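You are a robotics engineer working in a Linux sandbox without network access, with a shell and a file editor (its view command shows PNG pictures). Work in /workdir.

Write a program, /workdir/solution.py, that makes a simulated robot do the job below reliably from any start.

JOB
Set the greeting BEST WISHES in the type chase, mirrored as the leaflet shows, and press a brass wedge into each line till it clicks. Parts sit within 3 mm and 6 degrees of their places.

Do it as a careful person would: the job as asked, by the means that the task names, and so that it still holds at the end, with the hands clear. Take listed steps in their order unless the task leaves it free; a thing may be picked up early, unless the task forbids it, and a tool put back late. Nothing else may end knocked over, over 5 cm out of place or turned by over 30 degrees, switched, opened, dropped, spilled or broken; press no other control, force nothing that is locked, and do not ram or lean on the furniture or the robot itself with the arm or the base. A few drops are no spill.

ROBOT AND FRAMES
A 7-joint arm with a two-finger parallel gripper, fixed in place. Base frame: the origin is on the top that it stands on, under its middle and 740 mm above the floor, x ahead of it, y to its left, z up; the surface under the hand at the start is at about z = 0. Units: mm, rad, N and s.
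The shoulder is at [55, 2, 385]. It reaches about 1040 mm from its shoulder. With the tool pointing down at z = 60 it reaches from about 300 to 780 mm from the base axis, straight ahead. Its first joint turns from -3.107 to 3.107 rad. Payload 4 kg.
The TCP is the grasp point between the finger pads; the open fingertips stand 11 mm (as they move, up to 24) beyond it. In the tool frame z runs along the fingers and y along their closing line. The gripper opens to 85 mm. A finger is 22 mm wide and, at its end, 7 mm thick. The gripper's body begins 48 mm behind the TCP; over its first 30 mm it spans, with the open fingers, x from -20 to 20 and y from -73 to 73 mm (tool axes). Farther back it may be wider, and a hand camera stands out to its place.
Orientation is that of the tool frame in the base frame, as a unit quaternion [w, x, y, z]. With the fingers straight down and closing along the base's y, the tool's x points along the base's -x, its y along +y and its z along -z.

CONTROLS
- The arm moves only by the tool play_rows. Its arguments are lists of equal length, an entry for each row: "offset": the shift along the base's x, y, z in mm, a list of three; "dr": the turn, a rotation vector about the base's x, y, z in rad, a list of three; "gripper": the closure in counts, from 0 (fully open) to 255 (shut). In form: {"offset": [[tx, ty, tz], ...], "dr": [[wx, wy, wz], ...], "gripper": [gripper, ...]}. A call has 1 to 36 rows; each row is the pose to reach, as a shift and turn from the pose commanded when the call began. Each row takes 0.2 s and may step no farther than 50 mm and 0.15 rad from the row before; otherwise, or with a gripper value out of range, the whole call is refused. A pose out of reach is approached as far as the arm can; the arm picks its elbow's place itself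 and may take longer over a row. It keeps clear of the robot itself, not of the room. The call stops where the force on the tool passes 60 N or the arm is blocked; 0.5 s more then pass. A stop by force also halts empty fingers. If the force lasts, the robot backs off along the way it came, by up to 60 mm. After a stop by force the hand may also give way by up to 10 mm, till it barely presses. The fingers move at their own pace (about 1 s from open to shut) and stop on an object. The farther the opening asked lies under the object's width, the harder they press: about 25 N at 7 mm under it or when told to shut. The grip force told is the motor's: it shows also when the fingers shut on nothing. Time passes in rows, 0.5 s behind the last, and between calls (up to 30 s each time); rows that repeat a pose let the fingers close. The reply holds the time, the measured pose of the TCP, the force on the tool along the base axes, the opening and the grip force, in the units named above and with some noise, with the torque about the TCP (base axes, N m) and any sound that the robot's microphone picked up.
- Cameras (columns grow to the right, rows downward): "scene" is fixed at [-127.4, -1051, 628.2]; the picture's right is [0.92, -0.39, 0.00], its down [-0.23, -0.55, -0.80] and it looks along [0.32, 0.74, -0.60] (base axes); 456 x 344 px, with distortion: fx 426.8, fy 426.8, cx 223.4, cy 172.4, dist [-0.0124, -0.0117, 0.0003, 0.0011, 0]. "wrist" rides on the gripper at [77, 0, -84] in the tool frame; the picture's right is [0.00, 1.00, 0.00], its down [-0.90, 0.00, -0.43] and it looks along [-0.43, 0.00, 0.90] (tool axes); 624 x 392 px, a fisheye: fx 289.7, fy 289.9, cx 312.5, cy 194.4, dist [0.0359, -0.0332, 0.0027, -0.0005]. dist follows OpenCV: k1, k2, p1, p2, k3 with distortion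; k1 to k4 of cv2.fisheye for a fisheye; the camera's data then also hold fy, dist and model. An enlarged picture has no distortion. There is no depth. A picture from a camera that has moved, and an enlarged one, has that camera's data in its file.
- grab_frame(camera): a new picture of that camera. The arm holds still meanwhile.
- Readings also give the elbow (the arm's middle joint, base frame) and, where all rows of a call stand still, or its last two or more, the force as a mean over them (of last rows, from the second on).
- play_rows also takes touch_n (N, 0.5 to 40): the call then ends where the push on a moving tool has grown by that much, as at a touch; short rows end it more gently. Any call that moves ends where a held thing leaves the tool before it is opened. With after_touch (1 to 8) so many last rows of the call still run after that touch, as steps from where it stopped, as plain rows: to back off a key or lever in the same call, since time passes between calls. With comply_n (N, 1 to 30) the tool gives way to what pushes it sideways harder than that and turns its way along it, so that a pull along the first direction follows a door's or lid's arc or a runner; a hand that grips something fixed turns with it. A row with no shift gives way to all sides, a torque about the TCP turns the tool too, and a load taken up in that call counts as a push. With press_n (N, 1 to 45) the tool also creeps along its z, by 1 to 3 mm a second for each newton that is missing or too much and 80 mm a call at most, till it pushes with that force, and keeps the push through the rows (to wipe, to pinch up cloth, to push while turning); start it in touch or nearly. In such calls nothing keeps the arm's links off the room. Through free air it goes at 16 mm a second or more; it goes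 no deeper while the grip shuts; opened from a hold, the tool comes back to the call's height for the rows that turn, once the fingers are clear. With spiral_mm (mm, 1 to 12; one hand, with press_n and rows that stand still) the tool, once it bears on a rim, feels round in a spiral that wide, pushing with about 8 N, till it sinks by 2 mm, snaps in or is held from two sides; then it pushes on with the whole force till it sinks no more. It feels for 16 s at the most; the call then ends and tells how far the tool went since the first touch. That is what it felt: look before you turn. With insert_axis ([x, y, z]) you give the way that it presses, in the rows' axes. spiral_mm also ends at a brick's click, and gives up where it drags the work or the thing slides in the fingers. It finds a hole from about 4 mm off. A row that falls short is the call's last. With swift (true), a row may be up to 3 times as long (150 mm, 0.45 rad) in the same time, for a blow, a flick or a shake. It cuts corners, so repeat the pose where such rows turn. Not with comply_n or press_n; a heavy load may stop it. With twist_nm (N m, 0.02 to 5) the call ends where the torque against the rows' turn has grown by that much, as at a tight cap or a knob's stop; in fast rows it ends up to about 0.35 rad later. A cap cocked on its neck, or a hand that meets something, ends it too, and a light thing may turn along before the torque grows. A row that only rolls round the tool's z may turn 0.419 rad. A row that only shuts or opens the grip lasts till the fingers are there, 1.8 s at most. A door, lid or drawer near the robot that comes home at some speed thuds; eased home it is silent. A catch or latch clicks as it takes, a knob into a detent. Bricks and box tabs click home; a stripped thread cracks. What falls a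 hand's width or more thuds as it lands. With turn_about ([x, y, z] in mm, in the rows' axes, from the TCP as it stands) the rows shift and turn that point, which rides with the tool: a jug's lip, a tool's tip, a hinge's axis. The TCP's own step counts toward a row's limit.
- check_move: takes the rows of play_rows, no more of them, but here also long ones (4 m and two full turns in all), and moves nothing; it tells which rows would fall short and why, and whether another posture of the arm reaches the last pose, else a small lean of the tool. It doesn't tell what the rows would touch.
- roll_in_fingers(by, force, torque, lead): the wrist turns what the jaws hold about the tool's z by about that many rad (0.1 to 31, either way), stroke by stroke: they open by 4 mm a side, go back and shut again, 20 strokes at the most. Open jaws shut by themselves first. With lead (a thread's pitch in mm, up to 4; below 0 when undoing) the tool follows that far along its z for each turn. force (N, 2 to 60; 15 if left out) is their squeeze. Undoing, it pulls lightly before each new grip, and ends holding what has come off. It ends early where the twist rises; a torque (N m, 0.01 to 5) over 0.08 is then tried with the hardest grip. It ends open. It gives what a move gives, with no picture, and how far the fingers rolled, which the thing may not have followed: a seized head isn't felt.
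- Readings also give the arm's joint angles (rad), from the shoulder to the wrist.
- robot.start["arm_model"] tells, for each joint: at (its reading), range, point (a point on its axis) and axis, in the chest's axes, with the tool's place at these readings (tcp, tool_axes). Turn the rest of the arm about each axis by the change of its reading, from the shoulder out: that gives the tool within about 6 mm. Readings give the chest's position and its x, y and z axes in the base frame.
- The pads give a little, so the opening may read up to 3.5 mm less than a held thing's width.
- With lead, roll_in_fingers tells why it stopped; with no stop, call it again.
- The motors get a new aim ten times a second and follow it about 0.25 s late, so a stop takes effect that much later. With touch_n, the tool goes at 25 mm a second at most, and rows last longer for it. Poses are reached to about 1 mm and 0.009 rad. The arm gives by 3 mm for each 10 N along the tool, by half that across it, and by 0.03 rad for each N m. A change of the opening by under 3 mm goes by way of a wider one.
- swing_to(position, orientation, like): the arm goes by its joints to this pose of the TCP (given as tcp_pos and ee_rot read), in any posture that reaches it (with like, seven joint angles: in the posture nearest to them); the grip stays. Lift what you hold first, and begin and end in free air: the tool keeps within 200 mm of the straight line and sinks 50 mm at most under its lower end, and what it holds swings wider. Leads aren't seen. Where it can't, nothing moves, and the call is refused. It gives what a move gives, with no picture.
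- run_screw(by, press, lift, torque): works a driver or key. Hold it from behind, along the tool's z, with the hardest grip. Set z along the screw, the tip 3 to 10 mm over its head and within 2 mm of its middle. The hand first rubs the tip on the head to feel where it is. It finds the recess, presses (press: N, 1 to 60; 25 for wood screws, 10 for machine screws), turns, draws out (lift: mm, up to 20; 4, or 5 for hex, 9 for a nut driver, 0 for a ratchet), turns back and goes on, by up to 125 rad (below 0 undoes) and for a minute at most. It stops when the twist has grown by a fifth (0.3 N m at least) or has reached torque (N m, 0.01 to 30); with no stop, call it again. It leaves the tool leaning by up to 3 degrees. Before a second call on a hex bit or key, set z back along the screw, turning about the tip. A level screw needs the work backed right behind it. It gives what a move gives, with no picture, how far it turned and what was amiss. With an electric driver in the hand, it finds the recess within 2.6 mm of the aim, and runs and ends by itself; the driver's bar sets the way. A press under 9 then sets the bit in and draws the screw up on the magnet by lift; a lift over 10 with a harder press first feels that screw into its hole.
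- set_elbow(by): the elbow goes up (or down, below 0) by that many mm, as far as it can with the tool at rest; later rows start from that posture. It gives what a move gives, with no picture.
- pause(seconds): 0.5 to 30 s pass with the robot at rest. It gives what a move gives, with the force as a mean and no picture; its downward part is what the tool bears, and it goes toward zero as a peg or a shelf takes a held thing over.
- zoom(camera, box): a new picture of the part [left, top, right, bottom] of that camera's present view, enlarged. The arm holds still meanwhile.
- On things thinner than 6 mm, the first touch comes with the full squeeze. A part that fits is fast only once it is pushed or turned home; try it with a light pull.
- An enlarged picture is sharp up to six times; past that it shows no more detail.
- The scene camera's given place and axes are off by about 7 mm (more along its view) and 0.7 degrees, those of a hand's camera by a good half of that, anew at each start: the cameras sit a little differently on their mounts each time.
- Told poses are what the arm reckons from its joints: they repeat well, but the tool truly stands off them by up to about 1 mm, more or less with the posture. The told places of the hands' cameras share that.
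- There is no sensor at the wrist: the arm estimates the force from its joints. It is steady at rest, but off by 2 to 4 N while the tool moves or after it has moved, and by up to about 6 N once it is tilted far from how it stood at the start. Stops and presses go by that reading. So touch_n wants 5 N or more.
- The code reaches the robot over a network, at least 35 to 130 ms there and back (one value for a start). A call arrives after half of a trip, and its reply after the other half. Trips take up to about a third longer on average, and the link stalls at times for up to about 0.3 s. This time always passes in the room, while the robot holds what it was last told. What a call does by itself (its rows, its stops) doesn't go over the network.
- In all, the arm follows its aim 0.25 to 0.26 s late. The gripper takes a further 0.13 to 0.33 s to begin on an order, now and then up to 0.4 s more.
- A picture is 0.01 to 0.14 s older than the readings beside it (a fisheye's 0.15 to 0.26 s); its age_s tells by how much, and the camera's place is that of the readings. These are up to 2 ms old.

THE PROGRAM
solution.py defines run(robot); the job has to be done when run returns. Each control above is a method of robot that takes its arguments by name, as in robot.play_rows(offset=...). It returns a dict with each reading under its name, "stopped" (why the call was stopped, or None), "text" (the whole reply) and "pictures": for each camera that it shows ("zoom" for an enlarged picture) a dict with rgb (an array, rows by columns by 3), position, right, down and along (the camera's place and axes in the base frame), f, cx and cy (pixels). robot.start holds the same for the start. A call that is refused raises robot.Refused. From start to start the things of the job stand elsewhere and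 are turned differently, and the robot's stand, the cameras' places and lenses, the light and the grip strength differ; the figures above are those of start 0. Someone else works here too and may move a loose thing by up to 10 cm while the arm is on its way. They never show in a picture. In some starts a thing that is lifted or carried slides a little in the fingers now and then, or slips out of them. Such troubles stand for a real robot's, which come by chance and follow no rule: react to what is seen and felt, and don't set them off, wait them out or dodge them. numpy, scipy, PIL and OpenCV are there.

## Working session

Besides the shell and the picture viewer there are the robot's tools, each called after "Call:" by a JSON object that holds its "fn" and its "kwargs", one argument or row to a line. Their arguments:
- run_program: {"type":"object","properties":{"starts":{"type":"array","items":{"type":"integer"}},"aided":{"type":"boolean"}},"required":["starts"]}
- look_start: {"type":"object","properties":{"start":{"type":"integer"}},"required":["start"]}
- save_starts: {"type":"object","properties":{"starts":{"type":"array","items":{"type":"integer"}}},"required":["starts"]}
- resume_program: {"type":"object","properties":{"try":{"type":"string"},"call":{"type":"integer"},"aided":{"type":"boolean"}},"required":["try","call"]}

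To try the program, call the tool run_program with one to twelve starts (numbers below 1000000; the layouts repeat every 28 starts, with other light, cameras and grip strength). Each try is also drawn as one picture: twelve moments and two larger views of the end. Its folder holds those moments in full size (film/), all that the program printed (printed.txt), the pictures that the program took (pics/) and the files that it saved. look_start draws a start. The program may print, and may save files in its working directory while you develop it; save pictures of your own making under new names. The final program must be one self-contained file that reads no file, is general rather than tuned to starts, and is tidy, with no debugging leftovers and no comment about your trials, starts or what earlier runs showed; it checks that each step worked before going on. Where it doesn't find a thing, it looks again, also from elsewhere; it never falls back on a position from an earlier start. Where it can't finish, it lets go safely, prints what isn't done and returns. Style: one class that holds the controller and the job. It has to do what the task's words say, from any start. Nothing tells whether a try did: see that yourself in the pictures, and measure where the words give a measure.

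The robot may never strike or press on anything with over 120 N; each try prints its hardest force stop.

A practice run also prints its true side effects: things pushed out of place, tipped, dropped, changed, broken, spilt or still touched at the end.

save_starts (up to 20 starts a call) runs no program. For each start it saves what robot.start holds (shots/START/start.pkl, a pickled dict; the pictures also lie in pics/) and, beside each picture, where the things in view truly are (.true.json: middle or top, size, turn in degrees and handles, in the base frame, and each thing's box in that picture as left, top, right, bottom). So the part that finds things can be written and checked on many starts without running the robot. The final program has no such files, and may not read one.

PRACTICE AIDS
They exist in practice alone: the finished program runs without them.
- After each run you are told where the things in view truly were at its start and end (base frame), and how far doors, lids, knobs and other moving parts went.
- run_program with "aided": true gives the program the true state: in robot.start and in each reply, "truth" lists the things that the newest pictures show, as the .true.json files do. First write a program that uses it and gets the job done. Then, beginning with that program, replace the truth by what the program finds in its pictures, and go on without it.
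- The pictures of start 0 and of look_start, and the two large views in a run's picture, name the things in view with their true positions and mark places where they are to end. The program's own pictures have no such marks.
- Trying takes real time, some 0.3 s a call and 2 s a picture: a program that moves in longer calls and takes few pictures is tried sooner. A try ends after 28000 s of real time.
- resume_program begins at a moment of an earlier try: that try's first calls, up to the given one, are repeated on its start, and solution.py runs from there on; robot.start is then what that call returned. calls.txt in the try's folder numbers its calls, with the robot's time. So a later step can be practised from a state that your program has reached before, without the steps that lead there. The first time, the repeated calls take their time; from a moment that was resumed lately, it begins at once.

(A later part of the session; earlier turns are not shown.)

```bash
cd /workdir && sed -n 1,520p solution.py
```

```text
"""Sets BEST WISHES in the type chase and locks each line with a brass wedge.

Lengths are in mm and angles in rad; poses are 4 x 4 matrices in the base frame.
A part's frame lies in the middle of its foot, with x along the line and z up through its face.
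The chase's frame is turned like a set part's: its lines begin at +x, the red arrows lie at -x.
The leaflet's frame lies in the middle of its foot edge, with y pointing back to the wall.
"""
import contextlib
import itertools
from types import SimpleNamespace as Record

import cv2
import numpy as np
from scipy.spatial.transform import Rotation

# The job, in the leaflet's order: where each line lies in the chase, and what goes into it.
LINES = ((22.4, ("flower", "B", "E", "S", "T", "flower", "wedge")),
         (-22.4, ("W", "I", "S", "H", "E", "S", "wedge")))

# The parts. A and R are spare letters.
WIDTHS = {"flower": 20, "B": 19, "E": 17.5, "S": 16, "T": 20.5, "W": 29, "I": 12, "H": 22.5,
          "R": 21.5, "A": 23.5, "wedge": 14}
SYMMETRIC = ("flower", "I", "wedge")
DEPTH, BODY, RELIEF = 24.0, 21.0, 2.0
TAPER_HEIGHT, TAPER_INSET = 5.5, 3.0
SHADED_RIM = 0.25  # of a held part: it is lost in the shade between the fingers

# The chase and the trays.
CHASE_HALF = (84.2, 54.8)
CHASE_TOP, CHASE_FLOOR = 18.8, 10.0
LINE_END, LINE_HALF = 64.2, 12.4
ARROW = ((-78.8, -6.5), (-67.8, 0.0), (-78.8, 6.5))
PLATE = ((-30.0, -51.4), (30.0, -51.4), (30.0, -40.4), (-30.0, -40.4))
TRAY_FLOOR, TRAY_RIM = 4.0, 12.5
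TRAY_RANGE, CLUTTER = 365.0, 30.0  # farther beside the leaflet, trays hold other people's things

# The leaflet's sheet, its lean, its darkest pictures and its grey ones. The wall is behind it,
# and the leaflets of other workplaces may stand beside it.
SHEET, LEAN = (420, 306), np.radians(30)
WALL, NEXT_LEAFLET = 185.0, 470.0
DARK_PICTURES = (((-197, 206), (-118, 191), (-107, 239), (-186, 252)),
                 ((-158, 31), (-58, 13), (-46, 73), (-144, 89)),
                 ((50, 13), (157, 13), (157, 82), (50, 82)))
GREY_PICTURES = ((-198, 281, 193, 302), (-100, 189, -20, 236), (12, 189, 105, 235),
                 (135, 189, 206, 232), (-203, 102, -120, 163), (-85, 102, 0, 163),
                 (35, 99, 103, 164))

# The robot's stand as boxes (low corner, high corner): foot, plate, column and post.
STAND = (((-106, -106, 0), (106, 106, 66)), ((-92, -122, 62), (122, 230, 102)),
         ((10, -50, 100), (110, 50, 440)), ((-90, 150, 100), (-20, 220, 1200)))

# The hand behind the fingers as balls (x, y, z, radius) in the tool frame.
HAND_BALLS = ((0, 0, -72, 24), (0, 24, -80, 23), (0, -24, -80, 23), (0, 0, -120, 40),
              (0, 0, -155, 41), (0, 0, -195, 42), (0, 0, -235, 44), (0, 0, -275, 48),
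              (0, 0, -310, 50), (-41, 0, -96, 20), (-41, 0, -112, 20), (81, 0, -99, 21),
              (54, 0, -114, 13), (61, 0, -153, 21), (61, 32, -153, 21), (61, -32, -153, 21))
FINGER_HALF, FINGER_BACK, FULL_OPENING, ARM_RADIUS = 11.0, 13.5, 85.0, 52.0
REGRIP_COST = 20.0    # of each further hold that it takes to stand a part up
DRAGGING_COST = 11.0  # a hold that is more awkward than this is worse than dragging the part
GRIP_HEIGHT = 12.0    # of the fingertips over the foot of a part that is to be set
CARRY_HEIGHT = 80.0   # of the TCP: a held part then clears the set type
HOVER = 50.0          # how far back from a hold the hand has its close look
RELEASE = 28.5        # the opening at which the fingers let go between the lines
SIGHT = np.array([-0.216, 0.0, 0.976])  # the camera's free line of sight past the fingers

# The map of the table: its low corner, its cell and its number of cells.
MAP_CORNER, MAP_CELL, MAP_SHAPE = np.array([-500.0, -1100.0]), 4.0, (420, 550)

# Weights for the logarithms of red, green and blue that are larger inside an outline than
# outside it; ANY takes any contrast. Colours are balanced so that the table has TABLE_TONES.
WARM, INK, RED, GREEN = (1, 0, -1), (0, -1, 0.3), (1, -1, 0), (-0.5, 1, -0.5)
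DARK, SLATE, ANY = (-0.4, -0.5, -0.1), (-0.4, -0.6, 1), (0, 0, 0)
TABLE_TONES = (0.0, 0.2, 0.0)

# The scores at which a fitted part is taken as being in its seat, as likely and as sure.
SEATED, LIKELY, SURE = 0.45, 0.55, 0.68

# How far a part may be off a guess (shifts and turns) if it rests flat, and if it leans.
RESTING, LEANING = (2, 2, 0.15, 0.003, 0.003, 0.08), (3, 3, 3, 0.2, 0.2, 0.1)

# Turns that lay a standing part on each of its sides, the foot first.
SIDES = np.pi / 2 * np.array([(0, 0, 0), (1, 0, 0), (-1, 0, 0), (0, 1, 0), (0, -1, 0), (2, 0, 0)])

# Outlines of the raised faces as seen from above: x,y in tenths of a mm, "|" before a hole.
OUTLINES = {
    "flower": "0,96 -12,90 -19,79 -23,63 -21,37 -44,51 -59,56 -73,55 -84,48 -85,36 -77,22 -64,10 "
              "-46,0 -62,-9 -74,-18 -83,-30 -86,-43 -80,-52 -73,-55 -62,-56 -48,-53 -23,-39 "
              "-23,-63 -19,-78 -10,-92 1,-96 13,-89 21,-73 23,-55 21,-35 38,-48 62,-56 78,-54 "
              "85,-47 85,-35 76,-21 67,-13 46,0 66,11 78,22 85,34 86,44 79,53 68,56 61,56 47,52 "
              "23,39 23,63 19,80 11,91 | -1,13 7,11 13,1 10,-7 1,-12 -7,-10 -13,-2 -10,8",
    "B": "-55,83 -62,76 -66,68 -68,45 -66,34 -52,7 -71,-8 -80,-29 -79,-54 -71,-72 -64,-80 -52,-88 "
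         "-23,-96 56,-96 79,-93 80,-80 62,-75 60,-73 60,58 61,74 65,77 80,82 80,94 -17,96 -38,92 "
         "| -23,-10 -9,-7 10,-9 13,-11 16,-23 15,-67 11,-73 -14,-75 -24,-71 -29,-64 -35,-48 "
         "-34,-27 -30,-16 | -16,68 1,70 10,70 13,67 16,48 13,20 -6,18 -11,20 -18,26 -22,36 -22,56 "
         "-19,65",
    "E": "-61,96 -63,88 -64,50 -61,46 -50,47 -45,68 -41,70 -16,72 -7,75 9,70 11,35 8,21 4,16 "
         "-22,16 -25,18 -30,35 -41,34 -44,-24 -41,-29 -29,-27 -23,-14 -7,-12 7,-14 10,-18 11,-59 "
         "5,-73 -20,-74 -50,-72 -52,-68 -59,-39 -70,-39 -73,-50 -71,-94 -65,-96 -23,-96 63,-95 "
         "72,-93 73,-80 54,-73 53,-46 54,69 57,76 72,84 72,96",
    "S": "-51,90 -53,84 -53,46 -51,43 -38,43 -24,69 -5,76 10,74 20,70 27,60 28,51 19,38 -38,14 "
         "-49,7 -60,-8 -66,-26 -65,-53 -59,-68 -51,-79 -36,-89 -10,-95 21,-96 62,-86 66,-76 "
         "65,-38 62,-32 49,-35 43,-60 38,-66 26,-72 12,-77 -6,-76 -20,-70 -26,-62 -28,-49 -24,-36 "
         "-11,-25 40,-4 56,12 63,28 64,55 57,73 42,87 19,95 -18,96",
    "T": "-86,95 -88,90 -88,43 -86,37 -76,36 -72,39 -66,72 -38,73 -29,72 -25,60 -26,-72 -28,-75 "
         "-48,-81 -52,-87 -51,-96 50,-97 52,-88 50,-83 42,-78 26,-74 25,-71 25,73 45,74 61,72 "
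         "65,67 66,58 72,39 75,36 86,36 88,44 87,93 81,95 -58,97",
    "W": "131,94 125,96 51,94 49,90 51,81 66,74 46,15 41,4 37,2 21,22 -3,78 -8,81 -22,80 -28,71 "
         "-47,21 -58,2 -76,30 -83,57 -84,70 -81,76 -71,80 -70,93 -110,96 -129,95 -131,91 -130,82 "
         "-117,77 -112,67 -64,-94 -50,-96 -43,-94 -13,-26 -8,-16 2,-6 10,-22 38,-93 47,-96 57,-95 "
         "68,-70 115,70 118,75 130,81",
    "I": "42,95 -39,95 -45,93 -44,80 -27,71 -24,64 -24,-73 -27,-76 -44,-81 -45,-92 -42,-95 42,-95 "
         "45,-92 44,-80 24,-74 23,-51 23,53 27,68 44,83",
    "H": "-97,96 -97,83 -81,78 -78,72 -77,-20 -78,-72 -81,-76 -98,-81 -97,-95 -61,-96 -12,-94 "
         "-11,-80 -31,-72 -31,-15 -26,-10 6,-7 28,-9 31,-12 32,-22 30,-74 12,-80 11,-91 13,-94 "
         "75,-96 97,-94 97,-81 77,-73 76,9 77,78 96,83 98,86 96,96 13,96 12,83 28,78 31,75 31,19 "
         "25,15 -8,14 -29,16 -33,22 -31,76 -29,78 -13,82 -11,86 -13,96",
    "R": "-49,81 -59,70 -64,58 -65,30 -58,8 -42,-14 -43,-24 -74,-75 -93,-82 -92,-95 -60,-96 "
         "-36,-94 3,-30 13,-20 16,-28 18,-29 19,-37 23,-46 23,-68 21,-74 6,-81 6,-90 8,-94 90,-94 "
         "90,-81 75,-76 73,-72 72,75 91,81 93,85 92,94 84,96 -3,96 -33,90 | 5,75 12,74 18,69 "
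         "24,50 24,21 19,5 6,4 -7,9 -16,17 -20,28 -21,48 -18,60 -11,70",
    "A": "-22,96 22,96 84,-76 101,-79 101,-96 42,-96 42,-79 61,-76 46,-34 -20,-34 -34,-76 -15,-79 "
         "-15,-96 -101,-96 -101,-79 -84,-76 | 15,57 39,-12 -11,-12",
}

# Turns that lean it half-way between two of its sides.
LEANS = np.array([(angle * x, angle * y, 0) for angle in np.radians((30, 60, 120, 150))
                  for x, y in ((1, 0), (-1, 0), (0, 1), (0, -1))])

UP = np.array([0.0, 0.0, 1.0])


def frame(place=(0, 0, 0), turn=(0, 0, 0)):
    """The pose with this place and this rotation vector."""
    pose = np.eye(4)
    pose[:3, :3] = cv2.Rodrigues(np.array(turn, float))[0]
    pose[:3, 3] = place
    return pose


def moved(pose, shift, turn=(0, 0, 0)):
    """The pose shifted along the base axes and turned about its own origin."""
    result = frame(pose[:3, 3] + shift, turn)
    result[:3, :3] = result[:3, :3] @ pose[:3, :3]
    return result


def difference(goal, pose):
    """The shift and the rotation vector that take the pose to the goal."""
    turn = Rotation.from_matrix(goal[:3, :3] @ pose[:3, :3].T).as_rotvec()
    return np.r_[goal[:3, 3] - pose[:3, 3], turn]


def upright(pose):
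    """The pose put level on the table."""
    return frame(pose[:3, 3] * (1, 1, 0), heading(pose[:3, 0]) * UP)


def to_base(pose, points):
    return np.asarray(points, float) @ pose[:3, :3].T + pose[:3, 3]


def to_local(pose, points):
    return (np.asarray(points, float) - pose[:3, 3]) @ pose[:3, :3]


def tool_poses(states):
    """Poses for rows of x, y, z, yaw, tilt and roll; a tilt points to the camera's side."""
    states = np.atleast_2d(states)
    poses = np.tile(np.eye(4), (len(states), 1, 1))
    angles = states[:, 3:] * (1, -1, 1) + (0, 0, np.pi)
    poses[:, :3, :3] = Rotation.from_euler("ZYX", angles).as_matrix()
    poses[:, :3, 3] = states[:, :3]
    return poses


def tool_state(pose):
    yaw, pitch, roll = Rotation.from_matrix(pose[:3, :3]).as_euler("ZYX")
    return np.r_[pose[:3, 3], yaw, -pitch, wrap(roll - np.pi)]


def shifted(poses, shift):
    """Several poses, all shifted along the base axes."""
    return poses + np.outer(np.r_[shift, 0], (0, 0, 0, 1))


def turned(poses, vectors):
    """For each of the poses, the vectors that are given in its axes."""
    return vectors @ poses[:, :3, :3].transpose(0, 2, 1)


def wrap(angle):
    return (angle + np.pi) % (2 * np.pi) - np.pi


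def heading(vectors):
    return np.arctan2(vectors[..., 1], vectors[..., 0])


def level(angles):
    """Level unit vectors with these headings."""
    return np.stack([np.cos(angles), np.sin(angles), np.zeros_like(angles)], -1)


def length(vectors):
    return np.sqrt((np.asarray(vectors) ** 2).sum(-1))


def unit(vectors):
    return vectors / np.maximum(length(vectors), 1e-9)[..., None]


def grid(*axes):
    """All combinations of the values, one in each row."""
    return np.array(list(itertools.product(*axes)), float)


def box_distance(points, low, high):
    """Signed distance of the points from a box along the axes."""
    over = np.maximum(np.subtract(low, points), np.subtract(points, high))
    return length(np.maximum(over, 0)) + np.minimum(over.max(-1), 0)


def fingertip(opening):
    """How far the fingertips stand beyond the TCP."""
    return np.sqrt(57.0 ** 2 - (opening / 2 - 5.6) ** 2) - 32.6


def section(kind):
    """A part's body cut along the line, as an anticlockwise polygon of x and z."""
    half = WIDTHS[kind] / 2
    if kind != "wedge":
        return rectangle(half, BODY / 2, BODY / 2)
    foot = half - TAPER_INSET
    return ((-foot, 0), (foot, 0), (half, TAPER_HEIGHT), (half, BODY), (-half, BODY),
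            (-half, TAPER_HEIGHT))


def corners(kind, relief=True):
    points = [(x, y, z) for x, z in section(kind) for y in (-DEPTH / 2, DEPTH / 2)]
    if relief and kind != "wedge":
        half = WIDTHS[kind] / 2 - 2
        points += [(x, y, BODY + RELIEF) for x, y in rectangle(half, DEPTH / 2 - 2.5)]
    return np.array(points, float)


def resting(kind, turn, place):
    """The pose of a part that is turned like this pose and rests with its middle over the place."""
    points = to_base(turn, corners(kind))
    over = np.r_[to_base(turn, (0, 0, BODY / 2))[:2], points[:, 2].min()]
    return moved(turn, place - over)


def obstacle(centre, size, degrees):
    """A thing of unknown kind that stands on this rectangle of the table."""
    half = np.r_[size, 0] / 2
    return Record(kind=None, extent=np.array([-half, half + CLUTTER * UP]), score=0.0,
                  pose=frame((*centre, 0), np.radians(degrees) * UP))


def middle(part):
    return to_base(part.pose, (0, 0, BODY / 2))


def sample(image, pixels):
    """The image's values at these (column, row) places."""
    pixels = np.asarray(pixels, np.float32)
    table = pixels.reshape(-1, pixels.shape[-2], 2)
    values = cv2.remap(image, table, None, cv2.INTER_LINEAR, borderMode=cv2.BORDER_REPLICATE)
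    return values.reshape(pixels.shape[:-1] + image.shape[2:])


def disc(radius):
    size = 2 * int(round(radius)) + 1
    return cv2.getStructuringElement(cv2.MORPH_ELLIPSE, (size, size))


def fill(image, polygons, value=1):
    """Paints polygons of (column, row) places into the image; one within another is a hole."""
    polygons = [np.round(8 * np.asarray(polygon)).astype(np.int32) for polygon in polygons]
    cv2.fillPoly(image, polygons, value, shift=3)


def grow(mask, radius):
    """The mask widened by so many cells, or narrowed if that is below 0."""
    change = cv2.dilate if radius > 0 else cv2.erode
    return change(mask.astype(np.uint8), disc(abs(radius))).astype(bool)


def hull_mask(shape, pixels):
    mask = np.zeros(shape[:2], np.uint8)
    hull = cv2.convexHull(np.round(np.clip(pixels, -2e4, 2e4)).astype(np.int32))
    return cv2.fillConvexPoly(mask, hull, 1).astype(bool)


def edge(start, end, colour, spacing):
    """Rows of place, direction and colour weights along an edge that has its inside to the left."""
    start, end = np.array(start, float), np.array(end, float)
    count = max(2, int(length(end - start) / spacing))
    inset = min(0.3, 1.0 / length(end - start))
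    places = start + np.linspace(inset, 1 - inset, count)[:, None] * (end - start)
    return np.hstack([places, np.tile(np.r_[unit(end - start), colour], (count, 1))])


def loop(polygon, height, colour, spacing):
    """The edges of a level polygon that runs anticlockwise."""
    points = [(x, y, height) for x, y in polygon]
    return np.vstack([edge(a, b, colour, spacing) for a, b in zip(points, points[1:] + points[:1])])


def rectangle(half_x, half_y, y=0.0):
    return (-half_x, y - half_y), (half_x, y - half_y), (half_x, y + half_y), (-half_x, y + half_y)


def prism_edges(polygon, half_depth, eye, colour, spacing):
    """The outline and the inner edges that an eye sees of a prism along y."""
    front = [(x, -half_depth, z) for x, z in polygon]
    back = [(x, half_depth, z) for x, z in polygon]
    faces = [front, back[::-1]]
    faces += [[front[i], front[i - 1], back[i - 1], back[i]] for i in range(len(front))]
    sides = []
    for face in faces:
        a, b, c = np.array(face[:3], float)
        if unit(np.cross(b - a, c - b)) @ unit(eye - a) > 0.02:
            sides += zip(face, face[1:] + face[:1])
    outline = [edge(a, b, colour, spacing) for a, b in sides if (b, a) not in sides]
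    inner = [edge(a, b, ANY, spacing) for a, b in sides if (b, a) in sides and a < b]
    return np.vstack(outline), np.vstack(inner + [np.empty((0, 9))])


def relief_edges(ring, hole):
    """Edges, evenly spaced, round one ring of a raised face."""
    if (cv2.contourArea(ring.astype(np.float32), oriented=True) < 0) != hole:
        ring = ring[::-1]
    ring = np.insert(np.vstack([ring, ring[:1]]), 2, BODY + RELIEF, 1)
    legs = np.diff(ring, axis=0)
    starts = np.r_[0, np.cumsum(length(legs))]
    steps = np.arange(0.5, starts[-1], 1.0)
    index = np.searchsorted(starts, steps) - 1
    directions = unit(legs[index])
    places = ring[index] + directions * (steps - starts[index])[:, None]
    return np.hstack([places, directions, np.tile(INK, (len(steps), 1))])


def solve(misses, guess, doubt, noise):
    """The change, near 0 within its doubt, that makes the misses small; far misses count little."""
    values = misses(guess)
    if not len(values):
        return guess
    slopes = np.stack([misses(guess + probe) - values for probe in np.diag(doubt) / 100], 1) * 100
    step = np.zeros(len(doubt))
    for _ in range(8):
        weighted = slopes.T * min(1, 20 * len(doubt) / len(values) / 2)
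        weighted = weighted / (noise ** 2 + (values + slopes @ step) ** 2)
        step = -np.linalg.solve(weighted @ slopes + np.eye(len(doubt)),
                                weighted @ values + guess / doubt)
    return guess + step * doubt


def changed(pose, change, axes):
    """The pose shifted and turned by the six numbers of a change, given in a frame of axes."""
    return axes @ frame(change[:3], change[3:]) @ np.linalg.inv(axes) @ pose


def ramp(values, low, high):
    return np.clip((values - low) / (high - low), 0, 1)


class Typesetter:
    """The arm's controller, what it knows of the table, and the job."""

    def __init__(self, robot):
        self.robot = robot
        self.reading = robot.start
        self.grip = 0

        model = robot.start["arm_model"]
        chest = np.array(robot.start["chest position"])
        self.joint_zero = np.array(model["at"])
        self.joint_range = np.array(model["range"])
        self.joint_axes = unit(np.array(model["axis"]))
        self.joint_points = np.array(model["point"]) + chest
        self.tool_zero = frame(model["tcp"] + chest)
        self.tool_zero[:3, :3] = Rotation.from_matrix(np.array(model["tool_axes"]).T).as_matrix()
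        self.shoulder = np.r_[self.joint_points[0, :2], self.joint_points[1, 2]]
        chain = np.vstack([self.joint_points[1::2], self.tool_zero[:3, 3]])
        self.upper_arm, self.forearm, self.hand = length(np.diff(chain, axis=0))

        self.lens = robot.start["pictures"]["wrist"]
        self.mount = np.linalg.inv(self.tool()) @ self.camera_frame(self.lens)
        self.mount_error = np.zeros(6)
        self.aim_error = np.zeros(3)
        self.balance = np.zeros(3, np.float32)
        self.polygons = {kind: [np.array([pair.split(",") for pair in ring.split()], float) / 10
                                for ring in text.split("|")] for kind, text in OUTLINES.items()}
        self.reliefs = {kind: np.vstack([relief_edges(ring, hole=index > 0)
                                         for index, ring in enumerate(rings)])
                        for kind, rings in self.polygons.items()}
        self.stencils = self.make_stencils()

        self.leaflet = None
        self.leaflet_margin = 35.0
        self.chase = None
        self.surveyed = False
        self.parts = []
        self.held = None
        self.dropped = set()
        self.fall = None
        self.overlooked = np.zeros(3)
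        self.failed_holds = []
        self.checked = set()
        self.finished = False
        self.regrips = 0
        self.setbacks = 0
        self.streak = 0
        self.random = np.random.default_rng(0)
        cells = grid(range(MAP_SHAPE[0]), range(MAP_SHAPE[1]))
        self.cells = np.c_[MAP_CORNER + MAP_CELL * cells, np.zeros(len(cells))]
        self.plain = np.zeros(MAP_SHAPE, np.float32)
        self.raised = np.ones(MAP_SHAPE, bool)
        self.ground = np.full(MAP_SHAPE, TRAY_RIM)
        self.slots = []
        for y, kinds in LINES:
            ends = LINE_END - np.cumsum([WIDTHS[kind] for kind in kinds])
            for kind, end in zip(kinds, ends):
                self.slots.append(Record(number=len(self.slots), kind=kind, first=end == ends[0],
                                         x=end + WIDTHS[kind] / 2, y=y,
                                         seat=None, tries=0, clicked=False, doubted=False))

    # ---- The arm's geometry

    def tool(self):
        w, x, y, z = self.reading["ee_rot"]
        return frame(self.reading["tcp_pos"], Rotation.from_quat([x, y, z, w]).as_rotvec())

    def opening(self):
        return self.reading["grip_width"]

    def forward(self, joints):
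        """The tool's pose, the elbow's place and the Jacobian at these joint angles."""
        link, axes, points = np.eye(4), [], []
        for axis, point, angle in zip(self.joint_axes, self.joint_points, joints - self.joint_zero):
            axes.append(link[:3, :3] @ axis)
            points.append(to_base(link, point))
            link = link @ frame(point, axis * angle) @ frame(-point)
        pose = link @ self.tool_zero
        jacobian = np.hstack([np.cross(axes, pose[:3, 3] - points), axes]).T
        return pose, points[3], jacobian

    def follow(self, poses):
        """The elbow's way as the arm follows the poses with least joint motion, if it can."""
        joints, elbows = np.array(self.reading["joint angles"]), []
        low = np.minimum(self.joint_range[:, 0] + 0.02, joints - 0.01)
        high = np.maximum(self.joint_range[:, 1] - 0.02, joints + 0.01)
        for goal in poses:
            for share in (0.34, 0.5, 1.0, 1.0):
                pose, elbow, jacobian = self.forward(joints)
                error = difference(goal, pose)
                joints = joints + share * np.linalg.pinv(jacobian) @ error
            if length(error[:3]) > 3 or np.any(joints < low) or np.any(joints > high):
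                return None
            elbows.append(elbow)
        return np.array(elbows)

    def posture(self, poses, most_twist=2.95):
        """For each pose the elbow's highest place, and how awkward it is (inf: out of reach)."""
        wrists = poses[:, :3, 3] - self.hand * poses[:, :3, 2]
        reach = length(wrists - self.shoulder)
        out = unit(wrists - self.shoulder)
        along = (self.upper_arm ** 2 - self.forearm ** 2 + reach ** 2) / (2 * reach)
        rise = np.sqrt(np.maximum(self.upper_arm ** 2 - along ** 2, 0))
        elbows = self.shoulder + out * along[:, None] + unit(UP - out * out[:, 2:]) * rise[:, None]
        bend = np.arccos(np.clip((unit(wrists - elbows) * poses[:, :3, 2]).sum(1), -1, 1))
        twist = abs(wrap(heading(poses[:, :3, 1]) + np.pi / 2 - heading(out)))
        strain = (np.maximum(reach - 700, 0) / 25 + np.maximum(300 - reach, 0) / 40
                  + 2 * np.maximum(0.35 - bend, 0) + 0.1 * twist + 3 * np.maximum(twist - 2.7, 0))
        within = (reach > 255) & (reach < self.upper_arm + self.forearm - 8) & (bend < 1.95)
        return elbows, np.where(within & (twist < most_twist), strain, np.inf)

    # ---- Room around the hand

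    @staticmethod
    def hand_balls(opening):
        """Balls (x, y, z, radius) in the tool frame that fill the hand; points for the fingers."""
        tip, inner = fingertip(opening), opening / 2
        pad = grid(np.linspace(-FINGER_HALF, FINGER_HALF, 7), (inner, inner + 7),
                   tip - np.array([0, 5, 10, 17, 26, 36]), (0,))
        back = grid(np.linspace(-8, 8, 5), (inner + FINGER_BACK,),
                    tip - np.array([6, 12, 20, 32]), (0,))
        links = [(0, inner + 17, tip - 50, 15), (0, inner / 2 + 36, tip / 2 - 60, 16),
                 (0, inner / 7 + 54, -inner / 2 - 63, 13)]
        finger = np.vstack([pad, back, links])
        return np.vstack([finger, finger * (1, -1, 1, 1), HAND_BALLS])

    def leaflet_distance(self, points):
        local = to_local(self.leaflet, points)
        face = local[..., 2] * np.sin(LEAN) - local[..., 1] * np.cos(LEAN)
        profile = np.maximum(face, local[..., 2] - SHEET[1] * np.cos(LEAN))
        beside = np.minimum(abs(local[..., 0]) - SHEET[0] / 2, NEXT_LEAFLET - abs(local[..., 0]))
        outside = np.hypot(np.maximum(profile, 0), np.maximum(beside, 0))
        return outside + np.minimum(np.maximum(profile, beside), 0)

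    def room_distance(self, points):
        """Distance from the leaflet and the wall, less the doubt about where they are."""
        wall = WALL - to_local(self.leaflet, points)[..., 1]
        return np.minimum(self.leaflet_distance(points), wall) - self.leaflet_margin

    @staticmethod
    def stand_distance(points):
        return np.min([box_distance(points, low, high) for low, high in STAND], axis=0) - 3

    @staticmethod
    def cell(points):
        index = np.round((np.asarray(points)[..., :2] - MAP_CORNER) / MAP_CELL).astype(int)
        return tuple(np.clip(index[..., axis], 0, MAP_SHAPE[axis] - 1) for axis in (0, 1))

    def set_parts(self):
        return [Record(kind=slot.kind, pose=self.chase @ slot.seat)
                for slot in self.slots if slot.seat is not None]

    def low_boxes(self, ignore=None):
```

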